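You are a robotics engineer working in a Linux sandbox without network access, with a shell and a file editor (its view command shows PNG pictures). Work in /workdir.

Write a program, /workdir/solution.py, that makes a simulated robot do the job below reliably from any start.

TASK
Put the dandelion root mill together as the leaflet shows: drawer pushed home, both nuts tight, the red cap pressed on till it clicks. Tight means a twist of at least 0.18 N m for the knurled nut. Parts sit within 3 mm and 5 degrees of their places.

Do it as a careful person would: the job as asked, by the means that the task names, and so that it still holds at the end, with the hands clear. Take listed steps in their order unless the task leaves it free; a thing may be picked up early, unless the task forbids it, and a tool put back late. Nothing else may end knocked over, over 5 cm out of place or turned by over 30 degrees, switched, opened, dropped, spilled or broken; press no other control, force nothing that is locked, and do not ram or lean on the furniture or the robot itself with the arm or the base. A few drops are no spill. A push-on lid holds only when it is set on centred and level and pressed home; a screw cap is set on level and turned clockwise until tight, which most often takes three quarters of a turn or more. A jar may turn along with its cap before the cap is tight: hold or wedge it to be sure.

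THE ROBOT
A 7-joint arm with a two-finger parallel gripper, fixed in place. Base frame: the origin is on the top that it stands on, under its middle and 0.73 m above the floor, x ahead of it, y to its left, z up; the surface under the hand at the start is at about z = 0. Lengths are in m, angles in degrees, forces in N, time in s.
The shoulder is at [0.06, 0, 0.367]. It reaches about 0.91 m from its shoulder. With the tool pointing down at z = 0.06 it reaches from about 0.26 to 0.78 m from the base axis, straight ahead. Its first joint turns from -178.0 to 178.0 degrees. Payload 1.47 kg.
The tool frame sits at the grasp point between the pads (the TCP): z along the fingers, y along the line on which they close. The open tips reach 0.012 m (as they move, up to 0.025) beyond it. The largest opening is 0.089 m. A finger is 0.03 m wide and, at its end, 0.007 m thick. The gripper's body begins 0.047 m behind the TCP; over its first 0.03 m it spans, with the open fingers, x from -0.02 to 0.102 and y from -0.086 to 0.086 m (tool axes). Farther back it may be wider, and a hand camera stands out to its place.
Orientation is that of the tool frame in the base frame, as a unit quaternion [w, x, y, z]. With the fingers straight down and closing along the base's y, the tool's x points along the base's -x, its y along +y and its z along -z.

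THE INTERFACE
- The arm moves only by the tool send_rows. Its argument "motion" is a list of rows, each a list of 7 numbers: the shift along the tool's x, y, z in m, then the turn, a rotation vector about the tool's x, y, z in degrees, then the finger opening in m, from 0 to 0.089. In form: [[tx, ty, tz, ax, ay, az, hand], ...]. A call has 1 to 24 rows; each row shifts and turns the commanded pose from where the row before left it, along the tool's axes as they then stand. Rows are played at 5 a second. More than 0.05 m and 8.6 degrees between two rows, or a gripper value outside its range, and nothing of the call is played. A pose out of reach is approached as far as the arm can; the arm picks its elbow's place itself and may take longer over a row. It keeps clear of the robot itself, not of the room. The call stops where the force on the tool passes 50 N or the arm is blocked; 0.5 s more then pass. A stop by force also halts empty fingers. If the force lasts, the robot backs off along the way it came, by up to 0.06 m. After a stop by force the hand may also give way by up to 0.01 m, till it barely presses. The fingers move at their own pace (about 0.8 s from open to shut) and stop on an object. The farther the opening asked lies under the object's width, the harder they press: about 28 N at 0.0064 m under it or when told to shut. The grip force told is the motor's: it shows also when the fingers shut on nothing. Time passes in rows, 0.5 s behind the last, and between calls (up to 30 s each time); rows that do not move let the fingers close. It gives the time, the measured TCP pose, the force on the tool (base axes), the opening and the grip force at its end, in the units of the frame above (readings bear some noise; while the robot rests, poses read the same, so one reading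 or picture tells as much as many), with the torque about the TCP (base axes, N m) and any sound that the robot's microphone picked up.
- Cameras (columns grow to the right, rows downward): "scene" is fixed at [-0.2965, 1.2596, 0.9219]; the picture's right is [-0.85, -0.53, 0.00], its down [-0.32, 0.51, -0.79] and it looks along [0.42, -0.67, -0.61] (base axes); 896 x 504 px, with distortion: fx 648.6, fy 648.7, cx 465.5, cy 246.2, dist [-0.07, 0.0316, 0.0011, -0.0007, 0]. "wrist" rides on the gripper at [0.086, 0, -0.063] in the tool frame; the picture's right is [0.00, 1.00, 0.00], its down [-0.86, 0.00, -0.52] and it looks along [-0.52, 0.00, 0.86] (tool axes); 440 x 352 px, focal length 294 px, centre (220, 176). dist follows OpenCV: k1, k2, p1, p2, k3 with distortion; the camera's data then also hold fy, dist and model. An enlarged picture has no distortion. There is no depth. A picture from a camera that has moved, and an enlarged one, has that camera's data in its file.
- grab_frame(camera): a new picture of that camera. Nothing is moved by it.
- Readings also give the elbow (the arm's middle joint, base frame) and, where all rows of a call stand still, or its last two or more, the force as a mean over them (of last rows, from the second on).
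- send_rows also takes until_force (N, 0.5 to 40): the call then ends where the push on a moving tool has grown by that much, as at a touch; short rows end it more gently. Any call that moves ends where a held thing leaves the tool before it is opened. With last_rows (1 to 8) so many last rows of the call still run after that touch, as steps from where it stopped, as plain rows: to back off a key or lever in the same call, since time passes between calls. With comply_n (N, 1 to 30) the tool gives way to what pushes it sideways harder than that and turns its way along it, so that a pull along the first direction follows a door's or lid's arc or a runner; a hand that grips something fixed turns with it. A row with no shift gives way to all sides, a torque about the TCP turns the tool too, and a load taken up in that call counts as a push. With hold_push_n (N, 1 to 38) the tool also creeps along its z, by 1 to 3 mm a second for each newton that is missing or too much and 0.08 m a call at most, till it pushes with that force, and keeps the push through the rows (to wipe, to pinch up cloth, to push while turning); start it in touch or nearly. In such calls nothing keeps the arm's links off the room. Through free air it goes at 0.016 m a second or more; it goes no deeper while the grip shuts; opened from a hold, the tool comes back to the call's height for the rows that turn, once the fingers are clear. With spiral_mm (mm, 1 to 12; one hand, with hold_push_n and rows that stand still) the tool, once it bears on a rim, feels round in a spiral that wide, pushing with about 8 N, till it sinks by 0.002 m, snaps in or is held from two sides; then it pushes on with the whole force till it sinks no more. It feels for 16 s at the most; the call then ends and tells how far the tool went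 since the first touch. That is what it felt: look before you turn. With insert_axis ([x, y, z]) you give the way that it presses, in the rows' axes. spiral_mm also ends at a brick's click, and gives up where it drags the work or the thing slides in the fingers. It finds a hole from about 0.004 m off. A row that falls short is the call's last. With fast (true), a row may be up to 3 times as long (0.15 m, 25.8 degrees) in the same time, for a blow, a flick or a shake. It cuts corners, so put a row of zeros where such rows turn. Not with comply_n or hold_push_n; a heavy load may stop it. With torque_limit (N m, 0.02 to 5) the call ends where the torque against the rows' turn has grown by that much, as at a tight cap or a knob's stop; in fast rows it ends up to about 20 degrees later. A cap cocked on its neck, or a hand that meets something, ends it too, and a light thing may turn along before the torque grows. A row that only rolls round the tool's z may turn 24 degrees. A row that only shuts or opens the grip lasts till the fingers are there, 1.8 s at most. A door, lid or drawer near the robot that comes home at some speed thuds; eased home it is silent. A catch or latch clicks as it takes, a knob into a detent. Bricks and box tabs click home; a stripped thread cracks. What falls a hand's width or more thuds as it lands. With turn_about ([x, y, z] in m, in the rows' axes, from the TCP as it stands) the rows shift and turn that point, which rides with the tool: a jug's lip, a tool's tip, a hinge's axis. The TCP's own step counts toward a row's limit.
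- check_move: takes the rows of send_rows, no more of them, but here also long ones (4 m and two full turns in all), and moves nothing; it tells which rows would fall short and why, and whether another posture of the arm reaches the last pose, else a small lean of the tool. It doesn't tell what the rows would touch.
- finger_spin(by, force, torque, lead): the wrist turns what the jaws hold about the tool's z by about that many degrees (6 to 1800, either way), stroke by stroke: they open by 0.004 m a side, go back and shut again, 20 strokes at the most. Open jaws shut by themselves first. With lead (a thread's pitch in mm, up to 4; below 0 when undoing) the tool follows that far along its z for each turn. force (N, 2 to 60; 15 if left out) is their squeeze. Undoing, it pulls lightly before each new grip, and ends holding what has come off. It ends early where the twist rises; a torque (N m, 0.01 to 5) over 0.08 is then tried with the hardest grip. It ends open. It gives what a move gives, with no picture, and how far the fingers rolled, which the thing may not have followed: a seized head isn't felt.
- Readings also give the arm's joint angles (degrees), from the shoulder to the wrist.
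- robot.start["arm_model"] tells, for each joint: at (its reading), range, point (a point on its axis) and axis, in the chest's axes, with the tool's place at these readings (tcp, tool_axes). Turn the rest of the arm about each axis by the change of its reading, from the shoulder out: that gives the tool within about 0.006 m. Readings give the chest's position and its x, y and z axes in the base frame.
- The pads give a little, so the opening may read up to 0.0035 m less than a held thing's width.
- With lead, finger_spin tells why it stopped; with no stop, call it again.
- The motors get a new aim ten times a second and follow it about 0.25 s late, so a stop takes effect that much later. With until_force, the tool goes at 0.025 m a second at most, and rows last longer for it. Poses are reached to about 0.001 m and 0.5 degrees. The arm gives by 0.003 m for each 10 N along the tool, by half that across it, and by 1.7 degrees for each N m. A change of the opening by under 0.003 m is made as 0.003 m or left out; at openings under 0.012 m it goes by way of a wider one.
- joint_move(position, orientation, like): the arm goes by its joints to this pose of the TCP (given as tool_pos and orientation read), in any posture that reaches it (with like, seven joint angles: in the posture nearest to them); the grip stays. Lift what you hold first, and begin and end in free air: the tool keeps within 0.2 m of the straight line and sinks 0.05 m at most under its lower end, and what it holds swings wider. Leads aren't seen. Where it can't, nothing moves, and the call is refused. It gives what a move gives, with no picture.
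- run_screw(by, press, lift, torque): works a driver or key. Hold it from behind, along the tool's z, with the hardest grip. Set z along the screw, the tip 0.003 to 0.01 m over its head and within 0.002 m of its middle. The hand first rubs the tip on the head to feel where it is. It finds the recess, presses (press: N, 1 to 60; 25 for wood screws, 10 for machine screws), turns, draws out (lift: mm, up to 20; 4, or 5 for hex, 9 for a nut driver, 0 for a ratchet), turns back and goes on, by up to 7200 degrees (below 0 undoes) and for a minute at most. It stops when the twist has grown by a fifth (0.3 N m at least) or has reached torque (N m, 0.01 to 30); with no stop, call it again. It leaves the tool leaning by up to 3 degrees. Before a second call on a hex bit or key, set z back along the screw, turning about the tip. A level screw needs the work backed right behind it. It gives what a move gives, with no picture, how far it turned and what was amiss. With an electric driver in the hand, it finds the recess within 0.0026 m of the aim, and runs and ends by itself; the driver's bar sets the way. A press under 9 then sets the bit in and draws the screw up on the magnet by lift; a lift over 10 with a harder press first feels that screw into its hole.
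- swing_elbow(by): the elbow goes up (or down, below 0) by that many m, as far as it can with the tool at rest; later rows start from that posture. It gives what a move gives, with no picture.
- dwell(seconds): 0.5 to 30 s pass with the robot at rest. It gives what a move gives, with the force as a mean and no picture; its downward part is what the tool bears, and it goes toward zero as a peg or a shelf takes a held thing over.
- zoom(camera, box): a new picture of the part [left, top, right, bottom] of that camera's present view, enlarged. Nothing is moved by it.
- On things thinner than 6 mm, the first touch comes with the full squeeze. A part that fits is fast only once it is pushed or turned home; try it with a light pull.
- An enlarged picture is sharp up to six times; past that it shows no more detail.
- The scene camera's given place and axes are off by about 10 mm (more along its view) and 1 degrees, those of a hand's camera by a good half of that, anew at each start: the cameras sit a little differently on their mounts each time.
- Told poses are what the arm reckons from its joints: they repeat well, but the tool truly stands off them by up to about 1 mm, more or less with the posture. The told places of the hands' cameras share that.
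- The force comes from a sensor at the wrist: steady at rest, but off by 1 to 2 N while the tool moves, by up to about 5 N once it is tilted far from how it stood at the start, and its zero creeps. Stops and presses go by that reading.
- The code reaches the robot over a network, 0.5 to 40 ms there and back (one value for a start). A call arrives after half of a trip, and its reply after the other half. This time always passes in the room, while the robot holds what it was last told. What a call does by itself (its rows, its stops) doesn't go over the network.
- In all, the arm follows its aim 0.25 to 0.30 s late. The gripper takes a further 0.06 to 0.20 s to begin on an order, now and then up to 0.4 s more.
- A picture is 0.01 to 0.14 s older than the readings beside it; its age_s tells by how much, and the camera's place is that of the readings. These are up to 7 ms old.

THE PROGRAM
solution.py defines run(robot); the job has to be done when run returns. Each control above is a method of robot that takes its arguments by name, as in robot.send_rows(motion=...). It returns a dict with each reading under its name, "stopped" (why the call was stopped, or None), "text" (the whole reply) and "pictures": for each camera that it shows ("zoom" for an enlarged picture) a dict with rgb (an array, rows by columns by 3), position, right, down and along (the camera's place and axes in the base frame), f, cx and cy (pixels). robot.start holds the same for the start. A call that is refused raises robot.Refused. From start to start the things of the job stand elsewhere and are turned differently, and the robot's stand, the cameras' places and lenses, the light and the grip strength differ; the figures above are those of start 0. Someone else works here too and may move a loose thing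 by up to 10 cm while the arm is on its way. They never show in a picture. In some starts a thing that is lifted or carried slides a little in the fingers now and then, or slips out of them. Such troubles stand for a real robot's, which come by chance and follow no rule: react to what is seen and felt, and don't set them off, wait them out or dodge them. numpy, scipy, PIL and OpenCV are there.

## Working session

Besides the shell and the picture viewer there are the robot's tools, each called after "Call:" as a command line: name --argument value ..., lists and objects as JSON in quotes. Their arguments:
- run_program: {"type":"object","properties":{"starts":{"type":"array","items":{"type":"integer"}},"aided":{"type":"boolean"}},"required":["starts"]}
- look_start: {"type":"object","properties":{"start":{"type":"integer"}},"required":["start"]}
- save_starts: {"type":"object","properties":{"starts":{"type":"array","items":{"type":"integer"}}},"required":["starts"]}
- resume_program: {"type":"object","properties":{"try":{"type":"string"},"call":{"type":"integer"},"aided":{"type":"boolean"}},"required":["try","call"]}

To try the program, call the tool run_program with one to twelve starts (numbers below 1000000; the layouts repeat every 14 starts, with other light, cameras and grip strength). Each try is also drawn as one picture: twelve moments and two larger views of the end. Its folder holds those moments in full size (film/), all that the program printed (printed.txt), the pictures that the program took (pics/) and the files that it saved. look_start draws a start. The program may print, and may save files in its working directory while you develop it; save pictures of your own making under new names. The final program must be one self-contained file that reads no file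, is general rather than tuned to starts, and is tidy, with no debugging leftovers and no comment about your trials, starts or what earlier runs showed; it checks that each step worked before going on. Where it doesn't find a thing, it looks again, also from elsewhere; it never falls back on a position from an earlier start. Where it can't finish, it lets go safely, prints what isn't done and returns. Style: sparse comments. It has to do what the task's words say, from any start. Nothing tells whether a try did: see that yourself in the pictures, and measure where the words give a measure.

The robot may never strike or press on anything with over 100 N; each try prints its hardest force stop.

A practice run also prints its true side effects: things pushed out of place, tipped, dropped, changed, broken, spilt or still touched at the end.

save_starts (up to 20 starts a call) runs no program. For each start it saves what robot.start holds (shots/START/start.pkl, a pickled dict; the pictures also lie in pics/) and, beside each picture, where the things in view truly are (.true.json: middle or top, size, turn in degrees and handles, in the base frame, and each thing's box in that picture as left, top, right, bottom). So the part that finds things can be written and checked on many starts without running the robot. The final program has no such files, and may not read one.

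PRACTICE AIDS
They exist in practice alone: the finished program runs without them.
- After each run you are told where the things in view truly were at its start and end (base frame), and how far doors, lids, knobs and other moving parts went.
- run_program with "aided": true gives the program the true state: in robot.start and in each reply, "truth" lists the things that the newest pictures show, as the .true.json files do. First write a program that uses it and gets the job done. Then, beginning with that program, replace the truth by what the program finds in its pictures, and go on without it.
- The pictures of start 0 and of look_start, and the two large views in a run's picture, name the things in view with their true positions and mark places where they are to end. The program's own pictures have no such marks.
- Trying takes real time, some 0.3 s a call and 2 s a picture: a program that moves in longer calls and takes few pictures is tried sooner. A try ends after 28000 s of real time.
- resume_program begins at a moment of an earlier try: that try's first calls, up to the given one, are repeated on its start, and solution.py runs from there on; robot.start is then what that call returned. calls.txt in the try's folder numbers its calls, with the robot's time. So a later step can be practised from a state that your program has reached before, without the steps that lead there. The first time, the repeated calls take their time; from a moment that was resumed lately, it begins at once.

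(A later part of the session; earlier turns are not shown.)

```bash
cd /workdir && cat src/a_geom.py src/b_models.py
```

```text
"""Puts the dandelion root mill together in the order of its leaflet.

Every thing is found by fitting a solid model to the edges in the cameras' pictures.
Lengths are in mm, angles in degrees, forces in N; poses are 4 x 4 matrices in the base frame.
"""
from contextlib import suppress
from functools import lru_cache
from operator import itemgetter

import cv2
import numpy as np
from scipy.spatial.transform import Rotation

# ---------------------------------------------------------------- geometry

UP = np.array([0.0, 0.0, 1.0])
FAR = 1e5


def rotation(vector):
    return Rotation.from_rotvec(np.asarray(vector, float), degrees=True).as_matrix()


def rotvec(matrix):
    return Rotation.from_matrix(matrix[:3, :3]).as_rotvec(degrees=True)


def frame(position=(0, 0, 0), turn=(0, 0, 0)):
    pose = np.eye(4)
    pose[:3, :3] = turn if np.ndim(turn) == 2 else rotation(turn)
    pose[:3, 3] = position
    return pose


def at(x=0.0, y=0.0, z=0.0, yaw=0.0):
    return frame((x, y, z), (0, 0, yaw))


def inverse(pose):
    return frame(-pose[:3, :3].T @ pose[:3, 3], pose[:3, :3].T)


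def apply(pose, points):
    return np.asarray(points, float) @ pose[:3, :3].T + pose[:3, 3]


def shifted(pose, by):
    return frame(by) @ pose


def raised(pose, by):
    return shifted(pose, (0, 0, by))


def unit(vector):
    vector = np.asarray(vector, float)
    return vector / (np.linalg.norm(vector, axis=-1, keepdims=True) + 1e-12)


def wrap(angle, period=360.0):
    return (angle + period / 2) % period - period / 2


def azimuth(vector):
    return float(np.degrees(np.arctan2(vector[1], vector[0])))


def heading(angle):
    return np.array([np.cos(np.radians(angle)), np.sin(np.radians(angle)), 0.0])


def yaw_of(pose):
    return azimuth(pose[:3, 0])


def lean_of(pose):
    return float(np.degrees(np.arccos(np.clip(pose[2, 2], -1, 1))))


def upright(pose, z=0.0):
    return at(*pose[:2, 3], z, yaw_of(pose))


def apart(a, b):
    return float(np.linalg.norm(a[:3, 3] - b[:3, 3]))


def tool_down(position, side, pitch=0.0):
    """Fingers down with the camera toward the azimuth `side`; a positive pitch turns them away from it."""
    return at(*position, side) @ frame(turn=(180, 0, 0)) @ frame(turn=(0, -pitch, 0))


# ---------------------------------------------------------------- solids

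class Prism:
    """A convex polygon, counter-clockwise, drawn out from z0 to z1."""

    def __init__(self, corners, z0, z1, pose=None, rims=(0, 1)):
        self.corners, self.z, self.rims = np.array(corners, float), (z0, z1), rims
        self.pose = np.eye(4) if pose is None else pose
        self.back = inverse(self.pose)
        self.sides = np.roll(self.corners, -1, 0) - self.corners
        self.normals = unit(self.sides)[:, ::-1] * (1, -1)
        self.offsets = (self.normals * self.corners).sum(1)

    def distance(self, points):
        p = apply(self.back, points)
        across = (p[..., :2] @ self.normals.T - self.offsets).max(-1)
        return np.maximum(across, np.maximum(self.z[0] - p[..., 2], p[..., 2] - self.z[1]))

    def edges(self, eye, step):
        lines = [((*c, self.z[k]), (*(c + s), self.z[k])) for k in self.rims for c, s in zip(self.corners, self.sides)]
        if eye is not None and len(self.rims) == 2:
            lines += [((*c, self.z[0]), (*c, self.z[1])) for c in self.corners]
        return sample_lines(lines, step, self.pose)


class Round:
    """A cylinder or cone frustum about z."""

    def __init__(self, radius, z0, z1, pose=None, rims=(0, 1), top_radius=None, flanks=True):
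        self.r = (radius, radius if top_radius is None else top_radius)
        self.z, self.rims, self.flanks = (z0, z1), rims, flanks
        self.pose = np.eye(4) if pose is None else pose
        self.back = inverse(self.pose)

    def distance(self, points):
        p = apply(self.back, points)
        across = np.hypot(p[..., 0], p[..., 1]) - np.interp(p[..., 2], self.z, self.r)
        return np.maximum(across, np.maximum(self.z[0] - p[..., 2], p[..., 2] - self.z[1]))

    def edges(self, eye, step):
        lines = []
        for k in self.rims:
            count = max(10, int(2 * np.pi * self.r[k] / step))
            half = np.pi / count
            a = np.arange(count + 1) * 2 * half
            ring = np.c_[np.cos(a), np.sin(a)] * self.r[k] / np.cos(half)
            lines += [((*p, self.z[k]), (*q, self.z[k])) for p, q in zip(ring, ring[1:])]
        if eye is not None and self.flanks:
            e = apply(self.back, eye)
            slope = (self.r[1] - self.r[0]) / (self.z[1] - self.z[0])
            grazing = (self.r[0] + slope * (e[2] - self.z[0])) / max(np.hypot(e[0], e[1]), 1e-6)
            for sign in (-1, 1) if abs(grazing) < 0.9 else ():
                d = heading(azimuth(e) + sign * np.degrees(np.arccos(grazing)))
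                lines.append((d * self.r[0] + UP * self.z[0], d * self.r[1] + UP * self.z[1]))
        return sample_lines(lines, step, self.pose)


class Board:
    """A box with rounded edges, which show only where they form its outline."""

    def __init__(self, x0, x1, y0, y1, z0, z1, rounding=1.5):
        self.sharp, self.r = box(x0, x1, y0, y1, z0, z1), rounding
        self.centre = np.array([x0 + x1, y0 + y1, z0 + z1]) / 2
        self.core = np.abs([x1 - x0, y1 - y0, z1 - z0]) / 2 - rounding

    def distance(self, points):
        q = np.abs(points - self.centre) - self.core
        return np.linalg.norm(np.maximum(q, 0), axis=-1) + np.minimum(q.max(-1), 0) - self.r

    def edges(self, eye, step):
        if np.linalg.norm(eye) > FAR / 2:
            return self.sharp.edges(eye, step)
        lines = []
        for k in range(3):
            along, b, c = np.roll(np.eye(3), -k, 0)
            for out in (b + c, b - c, c - b, -b - c):
                middle = self.centre + out * self.core
                normal = unit(np.cross(along, eye - middle))
                normal *= np.sign(normal @ out)
                if (normal * out).min() > -1e-6:
                    lines.append([middle + self.r * normal + end * along * self.core for end in (-1, 1)])
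        return sample_lines(lines, step, np.eye(4))


def sample_lines(lines, step, pose):
    if not lines:
        return np.zeros((0, 3)), np.zeros((0, 3))
    start, end = np.array(lines, float).transpose(1, 0, 2)
    counts = np.maximum(1, (np.linalg.norm(end - start, axis=1) / step - 0.2).astype(int))
    which = np.repeat(np.arange(len(lines)), counts)
    share = (np.arange(len(which)) - (np.cumsum(counts) - counts)[which] + 0.5) / counts[which]
    points = start[which] + (end - start)[which] * share[:, None]
    return apply(pose, points), unit(end - start)[which] @ pose[:3, :3].T


def box(x0, x1, y0, y1, z0, z1, **options):
    return Prism([(x0, y0), (x1, y0), (x1, y1), (x0, y1)], z0, z1, **options)


def square(width, z0, z1, **options):
    return box(-width / 2, width / 2, -width / 2, width / 2, z0, z1, **options)


def hexagon(flats, z0, z1, **options):
    return Prism([heading(30 + 60 * k)[:2] * flats / np.sqrt(3) for k in range(6)], z0, z1, **options)


class Model:
    """Solids less holes, with the spacing at which its edges are sampled."""

    def __init__(self, solids, holes=(), step=2.0):
        self.solids, self.holes, self.step = list(solids), list(holes), step
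        self.cloud = np.vstack([s.edges(np.array([FAR, 0, FAR]), 2.5 * step)[0] for s in self.solids])
        self.middle = (self.cloud.min(0) + self.cloud.max(0)) / 2
        self.radius = np.linalg.norm(self.cloud - self.middle, axis=1).max()

    def distance(self, points):
        d = np.min([s.distance(points) for s in self.solids], 0)
        for hole in self.holes:
            d = np.maximum(d, -hole.distance(points))
        return d

    def blocks(self, points, eye):
        """Tells which of the points this model hides from the eye."""
        rays = unit(eye - points)
        nearest = ((self.middle - points) * rays).sum(1)
        depth = np.maximum(0.8, nearest - self.radius)
        end = np.minimum(np.linalg.norm(eye - points, axis=1), nearest + self.radius)
        passing = np.linalg.norm(points + rays * nearest[:, None] - self.middle, axis=1)
        live, hidden = np.flatnonzero((passing < self.radius) & (depth < end)), np.zeros(len(points), bool)
        while len(live):
            d = self.distance(points[live] + rays[live] * depth[live, None])
            hidden[live] = d < -0.1
            depth[live] += np.maximum(d * 0.9, 0.8)
            live = live[~hidden[live] & (depth[live] < end[live])]
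        return hidden

    def edges(self, eye=None):
        """Points and tangents of the edges, only the visible ones where an eye is given."""
        found = [s.edges(eye, self.step) for s in self.solids] + [h.edges(None, self.step) for h in self.holes]
        points, tangents = (np.vstack(v) for v in zip(*found))
        keep = self.distance(points) > -0.1
        for hole in self.holes:
            keep &= hole.distance(points) > -0.1
        points, tangents = points[keep], tangents[keep]
        if eye is None:
            return points, tangents
        seen = ~self.blocks(points, eye)
        return points[seen], tangents[seen]


class Turned(Model):
    """A model as it lies in another frame."""

    def __init__(self, model, pose):
        self.model, self.pose, self.back = model, pose, inverse(pose)
        self.cloud, self.middle, self.radius = apply(pose, model.cloud), apply(pose, model.middle), model.radius

    def distance(self, points):
        return self.model.distance(apply(self.back, points))

    def edges(self, eye):
        points, tangents = self.model.edges(apply(self.back, eye))
        return apply(self.pose, points), tangents @ self.pose[:3, :3].T


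def clearance(a, pose_a, b, pose_b):
    """A lower bound of the distance between two models, below zero where they overlap."""
    between = inverse(pose_b) @ pose_a
    rough = np.linalg.norm(apply(between, a.middle) - b.middle) - a.radius - b.radius
    if rough > 40:
        return rough
    return min(b.distance(apply(between, a.cloud)).min(), a.distance(apply(inverse(between), b.cloud)).min())


def overlap(a, pose_a, b, pose_b):
    """Tells whether two models stand in each other."""
    between = np.linalg.norm(apply(pose_a, a.middle) - apply(pose_b, b.middle))
    return between < 10 or clearance(a, raised(pose_a, 1), b, pose_b) < -4



# ---------------------------------------------------------------- the things

STUD_X, STUD_TOP, DECK, SOCKET, FOOT = 47.0, 149.5, 82.0, 74.0, 9.7
LEANS = (0, -15, 15, -25, 25, -35, 35, -45)
FORWARD = frame(turn=(90, 0, 0))
ON_EDGE = frame(turn=np.array([[0.0, 0, 1], [1, 0, 0], [0, 1, 0]]))


def bore(radius, z0, z1, **options):
    return Round(radius, z0 - 0.01, z1 + 0.01, **options)


def ring_of(radius, z, count=12):
    return [heading(360 * k / count) * radius + UP * z for k in range(count)]


class Kind:
    """One sort of thing. Its frame stands on the bench, z up.

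    period: the yaw after which it looks the same, 0 if round. levels: heights of the edges seen from above.
    paint: a colour and points that show it. grips: those that it is fitted with. spare_grips: those that only move it.
    mistakes: yaws at which its outline looks nearly the same.
    """

    def __init__(self, name, model, period, levels, paint=None, grips=(), spare_grips=(), mistakes=(0,)):
        self.name, self.model, self.period, self.paint = name, model, period, paint
        self.grips, self.spare_grips, self.mistakes = list(grips), list(spare_grips), mistakes
        points, tangents = model.edges(UP * FAR)
        flat = np.abs(tangents[:, 2]) < 0.1
        chosen = [flat & (np.abs(points[:, 2] - z) < 0.3) for z in levels]
        self.outline = [(z, points[c], tangents[c]) for z, c in zip(levels, chosen)]
        self.height = model.cloud[:, 2].max()
        self.part, self.rest, self.falls, self.rightings = self, np.eye(4), [], []


class Fall(Kind):
    """A way that a part may lie after a fall: turned by `yaw`, then tipped by `lean` so that its top goes toward x.

    `rest` is the part's pose in this kind's frame. rightings: the grips by which it is tipped back.
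    """

    def __init__(self, part, lean, period, rightings, yaw=0.0, slope=0.0, model=None, grips=(), colour=None):
        model, turn = model or part.model, frame(turn=(0, lean, 0)) @ at(yaw=yaw) @ frame(turn=(0, slope, 0))
        rest = raised(turn, -apply(turn, model.cloud)[:, 2].min())
        model = Turned(model, rest)
        grid = np.mgrid[tuple(slice(low, high, 2) for low, high in zip(model.cloud.min(0), model.cloud.max(0)))].reshape(3, -1).T
        inside = grid[model.distance(grid) < -1]
        skin = inside[~model.blocks(inside + 2.5 * UP, UP * FAR)]
        super().__init__(part.name, model, period, (), (colour or part.paint[0], skin[::len(skin) // 20 + 1]), grips,
                         [Grip(g.point, g.width, (0, 180) if period else None, g.offset) for g in (*rightings, *grips)],
                         range(0, 360, 45 if model.radius < 25 else 180) if period else (0,))
        points, tangents = model.edges(UP * FAR)
        levels = np.where(np.abs(tangents[:, 2]) < 0.7, np.round(points[:, 2] / 5) * 5, np.nan)
        self.outline = [(z, points[levels == z], tangents[levels == z]) for z in np.unique(levels[levels >= 0])]
        self.part, self.rest, self.rightings = part, rest, rightings
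        part.falls.append(self)


class Grip:
    """Where the finger tips go, the width between them, and the camera's possible sides (None: any).

    offset: how far toward the camera's side the fingers stand. pitches: the hand's possible leans.
    turn: how the hand is turned from upright, in its own axes, to set a fallen thing down the right way.
    """

    def __init__(self, point, width, sides=None, offset=0.0, pitches=(0,), turn=(0, 65, 0)):
        self.point, self.width, self.offset, self.pitches, self.turn = np.array(point, float), width, offset, pitches, turn
        self.sides = range(0, 360, 15) if sides is None else sides


def mill_model(wood):
    """The wooden parts have rounded edges, so close fits leave their rims out."""
    return Model([box(-60, 60, -52, 57, 62, DECK), box(-79.5, 79.5, -84.5, 64.5, 0, FOOT, rims=wood)]
                 + [box(*sorted((k * 43, k * 58)), -50, 55, FOOT, 62, rims=wood) for k in (-1, 1)]
                 + [Round(2.85, DECK, STUD_TOP, at(k * STUD_X), rims=(1,)) for k in (-1, 1)]
                 + [Round(4, FOOT, 12, at(x, y), rims=(1,), flanks=False) for x in (-70, 70) for y in (-70, 55)],
                 [hexagon(40.6, SOCKET, DECK + 0.01), bore(4, 62, SOCKET, rims=(1,))]
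                 + [bore(1.75, 62, SOCKET, pose=frame(p), rims=(1,)) for p in ring_of(13.5, 0, 8)], 2.5)


MILL = Kind("mill", mill_model((0, 1)), 360, (FOOT, 12, DECK))
IRONWORK = mill_model(())

KNOB = at(z=20) @ FORWARD
DRAWER = Kind("drawer", Model(
    [Board(k * 37.35, k * 41.6, 0, 89.8, 0, 44, 1.9) for k in (-1, 1)] + [Board(-41.6, 41.6, *y, 0, 44, 1.9) for y in ((-3, 4.3), (85.4, 89.8))]
    + [box(-38, 38, 3, 86, 0, 6, rims=()), Board(-50.2, 50.2, -7, 0, 0, 48.4, 1.4), Round(5.1, 7, 15.5, KNOB, ()),
       Round(5.1, 15.5, 18, KNOB, (), 9, False), Round(9, 18, 27.1, KNOB, (1,))],
    [box(-37.35, 37.35, 4.3, 85.4, 6, 20, rims=(0,))]),
    360, (44, 48.4), ("brown", [(x, y, 44) for x in (-25, 0, 25) for y in (20, 45, 70)]),
    [Grip((x, -1.4, 33), 11.3, (0, 180)) for x in (20, -20)],
    [Grip((0, 87.6, 23), 4.5, (0, 180))] + [Grip((x, y, 23), 4.5, (90, 270)) for x in (-39.5, 39.5) for y in (45, 25, 65)],
    (0, 90, 180, 270))

BURR = Kind("ring burr", Model([hexagon(40, 0, 21)], [bore(14.3, 0, 21)], 1.5),
            60, (21,), ("pale", ring_of(17, 21)), [Grip((0, 0, 10.5), 40, range(30, 390, 60))],
            [Grip((0, 0, 3), 40, range(30, 390, 60))])

SPINDLE = Kind("spindle", Model(
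    [Round(3.7, 0, 8, rims=(), flanks=False), Round(12.05, 8, 21, top_radius=12.6, rims=(0,), flanks=False),
     Round(12.6, 21, 32, top_radius=5.2, rims=(1,), flanks=False), Round(5, 32, 70, rims=()),
     Round(5, 70, 98, rims=(1,), flanks=False), square(7.05, 98, 112.2),
     Round(2, 112.2, 120, rims=()), Round(2, 120, 121, top_radius=1.2, rims=(1,))], step=1.0),
    90, (), None, [Grip((0, 0, 78), 10, range(0, 360, 90), pitches=LEANS)])

SPINDLE_TIP = Model([Round(5, 90, 98, rims=(1,), flanks=False), square(7.05, 98, 112.2), Round(2, 112.2, 114, rims=(), flanks=False),
                     Round(2, 114, 120, rims=()), Round(2, 120, 121, top_radius=1.2, rims=(1,))], step=0.6)

HOLDER = Kind("spindle holder", Model(
    [square(60, 0, 20), Round(12.3, 20, 33, top_radius=11.8, rims=(0,)), Round(11.8, 33, 44, top_radius=5.2, rims=()),
     Round(5, 44, 109.5), square(7.05, 109.5, 124.2), Round(2, 124.2, 133, rims=(1,))], step=2.0),
    90, (20,), ("pine", ring_of(22, 20)))

EMPTY_HOLDER = Model([square(60, 0, 20)])

HOPPER = Kind("hopper", Model([Round(27.2, 0, 20, rims=(0,)), Round(27.2, 20, 46, top_radius=29.85, rims=(1,))],
                              [bore(24.35, 0, 20, rims=(0,)), bore(24.35, 20, 46, top_radius=26.93, rims=(1,))]),
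              0, (46,), ("red", ring_of(28.4, 46)), [Grip((0, 0, 35), 59.5)], [Grip((0, 0, 24), 59.5)])

BRIDGE = Kind("bridge", Model([box(-60, 60, -11, 11, 0, 8), Round(10.5, 8, 20)],
                              [bore(5.25, 0, 20)] + [bore(3.65, 0, 8, pose=at(k * STUD_X)) for k in (-1, 1)], 1.5),
              180, (8, 20), ("iron", [(x, y, 8) for x in (-55, -35, -22, 22, 35, 55) for y in (-6, 6)]),
              [Grip((0, 0, 2), 22, (0, 180))], [Grip((0, 0, 10), 21)])

NUT = Kind("nut", Model([Round(7, 0, 5.3, rims=(), flanks=False), Round(12.8, 5.3, 14, rims=(0,)),
                         Round(12.25, 14, 15, rims=(1,), flanks=False)], [bore(3.3, 0, 15)] * 4, 1.0),
           0, (15,), ("brass", ring_of(8, 15)), [Grip((0, 0, 5), 25.5)], [Grip((0, 0, 2), 25.5)])

COLLAR = Kind("collar", Model([Round(10, 0, 16)], [bore(5.35, 0, 16)], 1.0),
              0, (16,), ("pale", ring_of(7.7, 16)), [Grip((0, 0, 4), 20)])

CRANK = Kind("crank", Model(
    [square(21.7, 0, 12.8), box(10.85, 87.2, -7, 7, 0, 3.8), Round(6, 3.8, 20.5, at(77.8), (), 12.1),
     Round(12.1, 20.5, 31.2, at(77.8), (1,), 11.9), Round(11.9, 31.2, 34, at(77.8), (), 6, False)],
    [square(7.6, -0.01, 12.81)], 1.5),
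    360, (3.8, 12.8, 31.2), ("iron", [(x, 0, 3.8) for x in range(15, 60, 6)]),
    [Grip((0, 0, 2), 22, (0, 180))], [Grip((35, 0, 1), 14, (0, 180)), Grip((0, 0, 5.5), 22, (90, 270))], (0, 180))

CAP = Kind("cap", Model([Round(9, 0, 14.3), Round(9, 14.3, 17, top_radius=4, rims=(), flanks=False)], step=1.0),
           0, (14.3,), ("red", ring_of(5, 16.5)), [Grip((0, 0, 3), 18)])

WHOLE_NUT = Model([Round(7.2, 0, 5.3, rims=(0,)), Round(12.7, 5.3, 14.2, rims=(0,)), Round(12.25, 14.2, 15, rims=(1,), flanks=False)], [bore(3.2, 0, 15)], 1.0)
WHOLE_CAP = Model(CAP.model.solids + [Round(4, 16, 17, rims=(1,), flanks=False)], [bore(2.2, 0, 10, rims=(0,))] * 3, 1.0)
WHOLE_SPINDLE = Model([Round(3.7, 0, 8, rims=(0,)), Round(12.05, 8, 21, top_radius=12.6, rims=(0,)),
                       Round(12.6, 21, 32, top_radius=5.2, rims=(1,)), Round(5, 32, 98, rims=(1,)),
                       Round(4, 98, 112.2, rims=(1,)), Round(2, 112.2, 121, rims=(1,))], step=1.5)

Fall(HOPPER, 83.4, 360, [Grip((31, 0, 18), 59.5, (0,))])
Fall(HOPPER, 90, 360, [Grip((31, 0, 18), 59.5, (0,))])
Fall(HOPPER, 180, 0, [Grip((0, 0, 24), 55)])
Fall(BURR, 90, 360, [Grip((16, 0, 10), 46, (0,))])
Fall(BRIDGE, 90, 360, [Grip((25, 0, 3), 21, (0,), turn=(0, 58, 0))], yaw=90)
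Fall(BRIDGE, 180, 180, [Grip((0, 0, 13), 22, (0, 180), turn=(side * 48, 0, 0)) for side in (-1, 1)])
Fall(NUT, 39, 360, [Grip((10, 0, 4), 25.5, (0,), turn=(0, 36, 0))], model=WHOLE_NUT)
Fall(NUT, 90, 360, [Grip((18, 0, 5), 25.5, (0,))], model=WHOLE_NUT)
Fall(NUT, 180, 0, [Grip((0, 0, 1.2), 25.5, offset=4, pitches=(15,))])
Fall(COLLAR, 90, 180, [Grip((8, 0, 3), 20, (0, 180), offset=9)])
Fall(CAP, 90, 360, [Grip((17, 0, 2.5), 18, (0,))], model=WHOLE_CAP)
Fall(CAP, 180, 0, [Grip((0, 0, 4), 18, offset=7)], model=WHOLE_CAP)
Fall(CRANK, 90, 360, [Grip((27, 77.8, 3), 24, (0,))], yaw=90)
Fall(CRANK, 90, 360, [Grip((27, -77.8, 3), 24, (0,))], yaw=-90)
Fall(CRANK, 180, 360, [Grip((0, 0, 4), 22, (0, 180), turn=(side * 40, 0, 0)) for side in (-1, 1)], slope=13.4)
Fall(SPINDLE, 95.5, 360, [], model=WHOLE_SPINDLE, grips=[Grip((62, 0, 1.2), 10, (180,), pitches=(-45, -55, -35))], colour="steel")

UNKNOWN = Model([Round(50, 0, 50)], step=4)
DRAWER_WAY = Model([box(-56, 56, -182, -80, 0, 60)], step=3)
LEAFLET = Model([Prism([(0, 0), (5, 0), (149, 262), (145, 265)], -210, 210, ON_EDGE)], step=6)
BEHIND_LEAFLET = Model([Prism([(0, 0), (195, 0), (155, 267), (143, 267)], -212, 212, ON_EDGE)], step=8)
WALL = Model([box(-1200, 1200, 200, 300, 0, 900)], step=60)
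STAND = Model([box(-137, 138, -117, 218, 66, 102), Round(65, 0, 430, at(60)), Round(36, 102, 1100, at(-100, 180))], step=4)


def tip_depth(gap):
    """How far the finger tips reach beyond the TCP: the fingers hang on a parallel linkage."""
    return float(np.sqrt(55 ** 2 - (gap / 2 - 8.9) ** 2) - 30)


def finger_boxes(gap, boxes):
    return [box(-half, half, *sorted((k * (gap / 2 + y0), k * (gap / 2 + y1))), tip_depth(gap) - z0, tip_depth(gap) - z1)
            for k in (-1, 1) for half, y0, y1, z0, z1 in boxes]


FINGER = [(15, 0, 7, 38, 0), (9, 7, 13, 38, 10), (16, 3, 19, 54, 38), (12, 17, 35, 72, 52)]


@lru_cache(None)
def pads(gap):
    return Model(finger_boxes(gap, FINGER[:1]), step=1.5)


@lru_cache(None)
def finger_screen(gap):
    return Model(finger_boxes(gap, [(x + 1, y0 - 0.6, y1 + 1, z0 + 1, z1 - 1) for x, y0, y1, z0, z1 in FINGER]), step=4)


@lru_cache(None)
def hand(gap):
    wide = max(52, gap / 2 + 42)
    body = [box(-20, 20, -52, 52, -95, -47), box(-12, 12, -wide, wide, -95, -50), box(-38, 38, -52, 52, -155, -85),
            box(-58, -20, -23, 23, -135, -85), box(68, 110, -22, 22, -105, -52), box(35, 80, -12, 12, -150, -85),
            Round(56, -300, -155)]
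    return Model(finger_boxes(gap, FINGER) + body, step=3)
```

```bash
cd /workdir && cat src/c_vision.py src/d_arm.py
```

```text
# ---------------------------------------------------------------- pictures

class View:
    """A picture and its camera. `mount` is the camera's true pose relative to its told one."""

    def __init__(self, picture, mount=None, screens=()):
        rgb = np.asarray(picture["rgb"], np.float32)
        self.f, self.centre = picture["f"], np.array([picture["cx"], picture["cy"]])
        if picture.get("dist") is not None:
            lens = np.array([[self.f, 0, self.centre[0]], [0, picture["fy"], self.centre[1]], [0, 0, 1]])
            ideal = np.array([[self.f, 0, self.centre[0]], [0, self.f, self.centre[1]], [0, 0, 1]])
            rgb = cv2.undistort(rgb, lens, np.array(picture["dist"], float), None, ideal)
        self.picture, self.image = picture, cv2.GaussianBlur(rgb, (0, 0), 0.6) + 20
        self.size = np.array(rgb.shape[1::-1])
        axes = np.array([picture["right"], picture["down"], picture["along"]]).T
        self.told = frame(np.array(picture["position"]) * 1000, Rotation.from_matrix(axes).as_matrix())
        self.mount = np.eye(4) if mount is None else mount
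        self.screens = list(screens)

    @property
    def pose(self):
        return self.told @ self.mount

    @property
    def eye(self):
        return self.pose[:3, 3]

    def project(self, points, pose=None):
        local = apply(inverse(self.pose if pose is None else pose), points)
        return local[..., :2] / np.maximum(local[..., 2:], 1.0) * self.f + self.centre - 0.5

    def holds(self, pixels, margin=2):
        return ((pixels >= margin) & (pixels <= self.size - 1 - margin)).all(-1)

    def shows(self, points, others=()):
        seen = self.holds(self.project(points))
        for model, pose in [*self.screens, *others]:
            if seen.any():
                back = inverse(pose)
                seen[seen] = ~model.blocks(apply(back, points[seen]), apply(back, self.eye))
        return seen

    def sample(self, pixels):
        maps = np.ascontiguousarray(pixels, np.float32).reshape(len(pixels), -1, 2)
        values = cv2.remap(self.image, maps, None, cv2.INTER_LINEAR, borderMode=cv2.BORDER_REPLICATE)
        return values.reshape(*pixels.shape[:-1], 3)


class Trace:
    """The visible edges of one model in one view, and where the picture has edges near them."""

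    def __init__(self, view, model, pose, others=()):
        self.view = view
        points, tangents = model.edges(apply(inverse(pose), view.eye))
        seen = view.shows(apply(pose, points), others)
        self.points, self.tangents, self.share = points[seen], tangents[seen], seen.mean()

    def match(self, pose, reach):
        view, world = self.view, apply(pose, self.points)
        pixels = view.project(world)
        along = unit(view.project(apply(pose, self.points + 0.1 * self.tangents)) - pixels)
        self.normals = along[:, ::-1] * (1, -1)
        self.grain = np.linalg.norm(world - view.eye, axis=1).mean() / view.f
        self.reach = max(reach, 2 * self.grain)
        span = np.ceil(self.reach / self.grain) + 2
        steps = np.arange(-span, span + 0.1, 0.5)
        lines = pixels[:, None] + steps[None, :, None] * self.normals[:, None]
        strips = [view.sample(lines + k * along[:, None]) for k in (-1.5, 0, 1.5)]
        profile = np.mean(strips, 0)
        across = np.linalg.norm(profile[:, 2:] - profile[:, :-2], axis=2)
        lengthwise = np.linalg.norm(strips[2] - strips[0], axis=2)[:, 2:-2] / 3
        before, here, after = across[:, :-2], across[:, 1:-1], across[:, 2:]
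        contrast = here / profile[:, 2:-2].mean(2)
        peak = (here >= before) & (here > after) & (contrast > 0.015) & (here > 2 * lengthwise)
        peak &= view.holds(lines[:, 2:-2], 1)
        offsets = steps[2:-2] + 0.25 * (before - after) / np.minimum(before - 2 * here + after, -1e-6)
        merit = peak * contrast / (contrast + 0.08) * np.exp(-(offsets * self.grain / self.reach) ** 2)
        best = (np.arange(len(pixels)), merit.argmax(1))
        self.strength = peak[best] * contrast[best] / (contrast[best] + 0.05)
        self.targets = pixels + np.where(peak[best], offsets[best], 0)[:, None] * self.normals

    def errors(self, pose, camera=None):
        pixels = self.view.project(apply(pose, self.points), camera)
        return ((pixels - self.targets) * self.normals).sum(1) * self.grain

    def agrees(self, pose):
        return (self.strength > 0.3) & (np.abs(self.errors(pose)) < max(0.8 * self.grain, 0.35))


def solve(residuals, traces, x, spreads):
    """One robust Gauss-Newton round from x; `spreads` tells how far each unknown is likely to lie from zero."""
    weights = np.concatenate([t.strength * 20 / (len(t.points) + 40) / (0.05 + 0.2 * t.grain) ** 2 for t in traces])
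    widths = np.concatenate([np.full(len(t.points), 0.6 * t.reach) for t in traces])
    base, prior = residuals(x), 1 / np.square(spreads)
    jacobian = np.array([residuals(x + 0.01 * d) - base for d in np.eye(len(x))]).T / 0.01
    step = np.zeros(len(x))
    for _ in range(8):
        w = weights / (1 + ((base + jacobian @ step) / widths) ** 2) ** 2
        step = -np.linalg.solve(jacobian.T @ (jacobian * w[:, None]) + np.diag(prior), jacobian.T @ (w * base) + prior * x)
    return x + step


def agreement(traces, pose):
    return float(np.concatenate([t.agrees(pose) for t in traces]).mean())


FIXED = 1e-4
FLAT = (30, 30, 0.7, FIXED, FIXED, 20)
SHARE = itemgetter(1)


def crosswise(step):
    return [(0, 0), (-step, 0), (step, 0), (0, -step), (0, step)]


def fit(model, pose, views, reach=4.0, spreads=FLAT, others=(), about=None):
    """Moves a model onto the pictures' edges; gives its pose and the share of its edges that were met.

    `spreads` holds its freedom to shift and to turn, in the frame `about` (its own by default).
    """
    about = pose if about is None else about
    local = inverse(about) @ pose

    def moved(d):
        return about @ frame(d[:3], d[3:]) @ local

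    x, traces = np.zeros(6), []
    for k, r in enumerate([reach, reach] + [r for r in (12, 8, 5, 3, 2, 1.2, 0.8, 0.6) if r < reach]):
        if k % 3 == 0:
            traces = [t for t in (Trace(v, model, moved(x), others) for v in views) if len(t.points) > 8]
        if not traces:
            return pose, 0.0
        for t in traces:
            t.match(moved(x), r)
        x = solve(lambda d: np.concatenate([t.errors(moved(d)) for t in traces]), traces, x, spreads)
    return moved(x), agreement(traces, moved(x))


def fit_mount(mill, sightings, mount):
    """Fits the mill and the hand camera's mounting together; `mount` is changed in place.

    sightings: views, each with the mill's pose as fitted to it alone.
    """
    x, spreads = np.zeros(12), (30, 30, 1, FIXED, FIXED, 20, 8, 8, 20, 1, 1, 1)
    for reach in (1.5, 1.5, 1.2, 0.8, 0.6):
        traces = [Trace(view, IRONWORK, pose) for view, pose in sightings]
        for t, (_, pose) in zip(traces, sightings):
            t.match(pose, reach)

        def residuals(d):
            return np.concatenate([t.errors(mill @ frame(d[:3], d[3:6]), t.view.told @ frame(d[6:9], d[9:])) for t in traces])

        for width in (50, 10, 3, reach):
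            for t in traces:
                t.reach = width
            x = solve(residuals, traces, x, spreads)
        mount[:] = frame(x[6:9], x[9:])
        sightings = [(view, mill @ frame(x[:3], x[3:6])) for view, _ in sightings]
    return sightings[0][1], agreement(traces, sightings[0][1])


# ---------------------------------------------------------------- searching

CELL = 1.5


def likeness(colour, rgb, bench):
    """How well colours suit a named one, from 0 to 1. They are judged against the bench's, whatever the light."""
    c = np.log(rgb / bench)
    light, red, yellow = c.mean(-1), c[..., 0] - c[..., 1], c[..., 1] - c[..., 2]
    margin = {
        "red": lambda: np.minimum((red - 0.12) / 0.04, (0.1 - yellow) / 0.04),
        "brown": lambda: np.minimum((-0.2 - light) / 0.08, (red - 0.01) / 0.02),
        "pine": lambda: np.minimum((red + yellow - 0.03) / 0.03, (light + 0.45) / 0.08),
        "iron": lambda: np.minimum((-0.06 - red - yellow) / 0.03, (0.2 - light) / 0.08),
        "pale": lambda: np.minimum((-0.03 - red - yellow) / 0.03, (light + 0.05) / 0.1),
        "steel": lambda: (-0.03 - red - yellow) / 0.03,
        "brass": lambda: np.maximum((yellow - 0.17) / 0.05, (light - 0.35) / 0.08),
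    }[colour]()
    return 1 / (1 + np.exp(-np.clip(margin, -20, 20)))


class Plan:
    """A view laid flat at any height, over a square of the bench."""

    def __init__(self, view, middle, half):
        self.view, self.layers = view, {}
        ticks = np.arange(-half, half + CELL, CELL)
        grid = np.stack(np.meshgrid(middle[0] + ticks, middle[1] + ticks), -1)
        inside = view.holds(view.project(np.dstack([grid, np.full(grid.shape[:2], 30.0)])), -10)
        rows, columns = np.flatnonzero(inside.any(1)), np.flatnonzero(inside.any(0))
        self.grid = grid[rows[0]:rows[-1] + 1, columns[0]:columns[-1] + 1] if inside.sum() > 100 else None

    def layer(self, z, skip):
        """The colours, and the edges' directions as doubled angles, at every skip-th cell."""
        if (z, skip) not in self.layers:
            pixels = self.view.project(np.dstack([self.grid, np.full(self.grid.shape[:2], float(z))]))
            rgb = self.view.sample(pixels)
            smooth = cv2.GaussianBlur(np.log(rgb), (0, 0), 0.6)
            gx, gy = (cv2.Sobel(smooth, cv2.CV_32F, *d, scale=1 / 8) for d in ((1, 0), (0, 1)))
            field = np.dstack([(gy * gy - gx * gx).sum(2), -2 * (gx * gy).sum(2)])
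            field *= (self.view.holds(pixels) / ((gx * gx + gy * gy).sum(2) + 0.06 ** 2))[..., None]
            field = cv2.GaussianBlur(field.astype(np.float32), (0, 0), 0.3 + 0.4 * skip)
            self.layers[z, skip] = rgb[::skip, ::skip], field[::skip, ::skip]
        return self.layers[z, skip]


def correlate(image, points, values, skip):
    cells = np.round(points[:, :2] / (CELL * skip)).astype(int)
    half = np.abs(cells).max()
    kernel = np.zeros((2 * half + 1,) * 2, np.float32)
    np.add.at(kernel, (cells[:, 1] + half, cells[:, 0] + half), values)
    return cv2.filter2D(np.asarray(image, np.float32), -1, kernel, borderType=cv2.BORDER_CONSTANT)


def search(kind, plan, bench=None, count=3, yaws=None, floor=0.0):
    """The poses where a kind's outline and colour match a plan best."""
    if plan.grid is None:
        return []
    skip = 2 if kind.model.radius > 45 else 1
    grid, middle = plan.grid[::skip, ::skip], kind.model.middle * (1, 1, 0)
    if yaws is None:
        yaws = np.arange(0, kind.period, 5 * (3 - skip)) if kind.period else [0]
    total = sum(len(points) for _, points, _ in kind.outline)
    if kind.paint:
        spots = np.array(kind.paint[1], float) - middle
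        painted = likeness(kind.paint[0], plan.layer(floor + round(spots[:, 2].mean()), skip)[0], bench)
    best, best_yaw = np.zeros(grid.shape[:2]), np.zeros(grid.shape[:2])
    for yaw in yaws:
        score = 0
        for z, points, tangents in kind.outline:
            field, turned = plan.layer(floor + z, skip)[1], apply(at(yaw=yaw), points - middle)
            doubled = 2 * (np.arctan2(tangents[:, 1], tangents[:, 0]) + np.radians(yaw))
            score += correlate(field[..., 0], turned, np.cos(doubled) / total, skip)
            score += correlate(field[..., 1], turned, np.sin(doubled) / total, skip)
        if kind.paint:
            score *= correlate(painted, apply(at(yaw=yaw), spots), 1 / len(spots), skip)
        best_yaw[score > best] = yaw
        best = np.maximum(best, score)
    poses = []
    while len(poses) < count and best.max() > 0.06:
        cell = np.unravel_index(best.argmax(), best.shape)
        poses.append(at(*grid[cell], floor, best_yaw[cell]) @ frame(-middle))
        best[np.linalg.norm(grid - grid[cell], axis=2) < 0.6 * kind.model.radius + 6] = 0
    return poses


def rate(kind, pose, view, bench, others):
    """Fits a guess in one view; gives its merit and pose. The merit is None where the view shows too little of it."""
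    if Trace(view, kind.model, pose, others).share < 0.6:
        return None, pose
    pose, share = fit(kind.model, pose, [view], 3, FLAT, others)
    spots = apply(pose, kind.paint[1])
    spots = spots[view.shows(spots, others)]
    painted = likeness(kind.paint[0], view.sample(view.project(spots)), bench).mean() if len(spots) else 0.5
    return float(share * (0.4 + 0.6 * painted)), pose


def sightings_of(kind, plans, bench, others):
    """The places where a kind may stand, best first, each with its mean merit in the views that show it."""
    found, middle = [], np.mean(kind.paint[1], 0)
    turns = [frame(middle, (0, 0, yaw)) @ frame(-middle) for yaw in kind.mistakes]
    for plan in plans:
        for guess in [g @ turn for g in search(kind, plan, bench) for turn in turns]:
            if any(apart(guess, pose) < 6 and merit > 0.55 for merit, pose in found):
                continue
            if any(overlap(kind.model, guess, *other) for other in others):
                continue
            merit, guess = rate(kind, guess, plan.view, bench, others)
            if merit and merit > 0.3:
                rated = [rate(kind, guess, p.view, bench, others)[0] for p in plans if p is not plan]
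                found.append((float(np.mean([merit] + [m for m in rated if m is not None])), guess))
    return sorted(found, key=lambda f: -f[0])


LOOSE = (30, 30, 10, 1.5, 1.5, 20)


def find_mill(view, middle, half, yaws=None):
    """The best fit of the mill in one view, with its share of met edges. The camera's told height may be far off."""
    plan = Plan(view, middle, half)
    guesses = [pose for floor in (-20, 0, 20) for pose in search(MILL, plan, None, 1 if yaws else 2, yaws, floor)]
    fits = [fit(MILL.model, pose @ at(yaw=yaw), [view], 6, LOOSE) for pose in guesses for yaw in (0, 90, 180, 270)]
    return max(fits, key=SHARE, default=(None, 0.0))


def find_leaflet(view, near):
    """The leaning white board: where the inside of its border is brightest against the outside."""
    slant = unit([0, 145, 265])
    border = [((x, h), (0, k)) for x in np.linspace(-180, 180, 7) for h, k in ((0, -1), (302, 1))]
    border += [((k * 210, h), (k, 0)) for h in np.linspace(30, 270, 6) for k in (-1, 1)]
    bands = np.array([[(x + 14 * s * dx) * np.array([1, 0, 0]) + (h + 14 * s * dh) * slant for (x, h), (dx, dh) in border]
                      for s in (-1, 1)])
    pale = np.log(cv2.dilate(view.image.min(2), np.ones((3, 3))))
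    ticks = np.arange(-450, 451, 12)
    places = np.array([near + (x, y, 0) for x in ticks for y in ticks if np.hypot(x, y) < 450])
    best = (0.0, None)
    for yaw in range(0, 360, 4):
        pixels = view.project(places[:, None, None] + apply(at(yaw=yaw), bands))
        columns, rows = np.clip(pixels, 0, view.size - 1).astype(int).transpose(3, 0, 1, 2)
        steps = np.minimum(pale[rows, columns][:, 0] - pale[rows, columns][:, 1], 0.35) * view.holds(pixels).all(1)
        k = steps.mean(1).argmax()
        best = max(best, (steps[k].mean(), at(*places[k], yaw)), key=lambda b: b[0])
    return fit(LEAFLET, best[1], [view], 15, (30, 30, FIXED, FIXED, FIXED, 10))[0] if best[0] > 0.15 else None

# ---------------------------------------------------------------- the arm

OPEN = 89.0


class Kinematics:
    """The arm's chain, solved with the elbow up."""

    def __init__(self, start):
        model = start["arm_model"]
        chest = frame(np.array(start["chest position"]) * 1000)
        self.zero = np.array(model["at"])
        self.points = apply(chest, np.array(model["point"]) * 1000)
        self.axes = unit(model["axis"])
        self.tool = chest @ frame(np.array(model["tcp"]) * 1000, Rotation.from_matrix(np.array(model["tool_axes"]).T).as_matrix())
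        self.hub = self.points[0] * (1, 1, 0)

    def forward(self, joints):
        pose, points, axes = np.eye(4), [], []
        turns = Rotation.from_rotvec(self.axes * (joints - self.zero)[:, None], degrees=True).as_matrix()
        for point, axis, turn in zip(self.points, self.axes, turns):
            points.append(apply(pose, point))
            axes.append(pose[:3, :3] @ axis)
            pose = pose @ frame(point - turn @ point, turn)
        return pose @ self.tool, np.array(points), np.array(axes)

    def bearing(self, point):
        return azimuth(point - self.hub)

    def roll(self, pose):
        """About what the last joint reads at this pose."""
        return wrap(self.bearing(pose[:3, 3]) - azimuth(np.cross(UP, pose[:3, 1])))

    def solve(self, pose):
        """Joint angles for a pose, or None where they would lie near a limit."""
        joints = np.array([self.bearing(pose[:3, 3]), 20.0, 0, 105, 0, 55, self.roll(pose)])
        free = [0, 1, 3, 4, 5, 6]
        for _ in range(25):
            tool, points, axes = self.forward(joints)
            error = np.r_[pose[:3, 3] - tool[:3, 3], np.radians(rotvec(pose @ inverse(tool))) * 300]
            if np.abs(error).max() < 0.5:
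                usable = 36 < joints[3] < 175 and -80 < joints[5] < 150 and abs(joints[6]) < 150
                return joints if usable and joints[1] < 110 and abs(joints[4]) < 80 else None
            jacobian = np.c_[np.cross(axes, tool[:3, 3] - points), axes * 300][free].T
            step = np.degrees(np.linalg.solve(jacobian.T @ jacobian + 30 * np.eye(6), jacobian.T @ error))
            joints[free] += step * min(1.0, 25 / np.abs(step).max())
        return None


class Arm:
    """Turns poses in the base frame into the robot's rows and keeps its last readings."""

    def __init__(self, robot):
        self.robot = robot
        self.chain = Kinematics(robot.start)
        self.opening, self.clicks = OPEN, 0
        self.read(robot.start)
        self.aim = self.pose

    def read(self, reply):
        w, x, y, z = reply["orientation"]
        self.pose = frame(np.array(reply["tool_pos"]) * 1000, Rotation.from_quat([x, y, z, w]).as_matrix())
        self.force, self.torque = np.array(reply["ft_force"]), np.array(reply["ft_torque"])
        self.gap, self.grip = reply["finger_gap"] * 1000, reply["finger_force"]
        self.joints = np.array(reply["joint angles"])
        self.stopped, self.text = reply["stopped"], reply["text"]
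        self.clicks += any(line.startswith("heard") and ("click" in line or "snap" in line) for line in self.text.splitlines())

    def follow(self, poses, step=40.0, turn=8.0, **options):
        """Goes through the poses in straight lines; tells whether it got to the end without a stop."""
        rows, last = [], self.aim
        for pose in poses:
            way, swing = pose[:3, 3] - last[:3, 3], rotvec(inverse(last) @ pose)
            count = int(np.ceil(max(np.linalg.norm(way) / step, np.linalg.norm(swing) / turn, 1e-6)))
            for k in range(count):
                axes = last[:3, :3] @ rotation(swing * k / count)
                rows.append([*(way @ axes / count / 1000), *(swing / count)])
            last = pose
        for k in range(0, len(rows), 24):
            self.send(rows[k:k + 24], **options)
            if self.stopped:
                return False
        arrived = apart(self.pose, last) < 5 and np.linalg.norm(rotvec(inverse(last) @ self.pose)) < 3
        self.aim = self.pose if not arrived and "out of reach" in self.text else last
        return arrived

    def send(self, rows, **options):
        motion = [[float(v) for v in (*row, self.opening / 1000)] for row in rows]
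        self.read(self.robot.send_rows(motion=motion, **options))
        if self.stopped or "hold_push_n" in options:
            self.aim = self.pose

    def move(self, pose, **options):
        return self.follow([pose], **options)

    def dwell(self):
        self.read(self.robot.dwell(seconds=0.5))

    def rest(self):
        """Lets the arm settle in free air; later moves count from where it then stands."""
        self.dwell()
        self.aim = self.pose

    def lift_elbow(self):
        if abs(self.joints[2]) > 20 and self.joints[1] > 10:
            self.read(self.robot.swing_elbow(by=0.3))

    def fingers(self, opening):
        self.opening = float(np.clip(opening, 0, OPEN))
        self.send([[0] * 6])

    def feel_round(self):
        """Pushes straight down in a small spiral till what it holds sinks in."""
        self.send([[0] * 6], hold_push_n=9, spiral_mm=4, insert_axis=[float(v) for v in -UP @ self.aim[:3, :3]])

    def spin(self, by, torque):
        """Screws down what stands between the fingers; tells whether the twist rose to the torque."""
        self.read(self.robot.finger_spin(by=float(by), force=15, torque=torque, lead=float(np.sign(by))))
        self.aim, self.opening = self.pose, self.gap
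        return "rose to the torque" in self.text

    def swing(self, pose):
        """Goes to a pose in free air by the joints, into the elbow-up posture."""
        x, y, z, w = Rotation.from_matrix(pose[:3, :3]).as_quat()
        self.read(self.robot.joint_move(position=[float(v) for v in pose[:3, 3] / 1000],
                                        orientation=[float(v) for v in (w, x, y, z)],
                                        like=[float(v) for v in self.chain.solve(pose)]))
        self.aim = self.pose

    def drawn_in(self, pose):
        """A pose high up and within easy reach, at the same bearing, with the fingers down."""
        out, roll = pose[:3, 3] - self.chain.hub, np.clip(self.chain.roll(pose), -120, 120)
        place = self.chain.hub + heading(azimuth(out)) * np.clip(np.hypot(*out[:2]), 380, 480) + UP * 340
        return tool_down(place, azimuth(out) - roll)

    def arc(self, start, end):
        """Poses from start to end round the arm's foot, such that the last joint stays in its range."""
        ends = []
        for pose in (start, end):
            out = pose[:3, 3] - self.chain.hub
            bearing, roll = self.chain.bearing(pose[:3, 3]), self.chain.roll(pose)
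            lean = rotvec(inverse(tool_down(pose[:3, 3], bearing - roll)) @ pose)
            ends.append(np.r_[np.hypot(out[0], out[1]), out[2], bearing, roll, lean])
        turned = abs((ends[1] - ends[0])[2] - (ends[1] - ends[0])[3])
        count = int(max(apart(start, end) / 36, turned / 7, np.linalg.norm((ends[1] - ends[0])[4:]) / 7)) + 1
        return [tool_down(self.chain.hub + heading(v[2]) * v[0] + UP * v[1], v[2] - v[3]) @ frame(turn=v[4:])
                for v in np.linspace(*ends, count + 1)[1:]]
```

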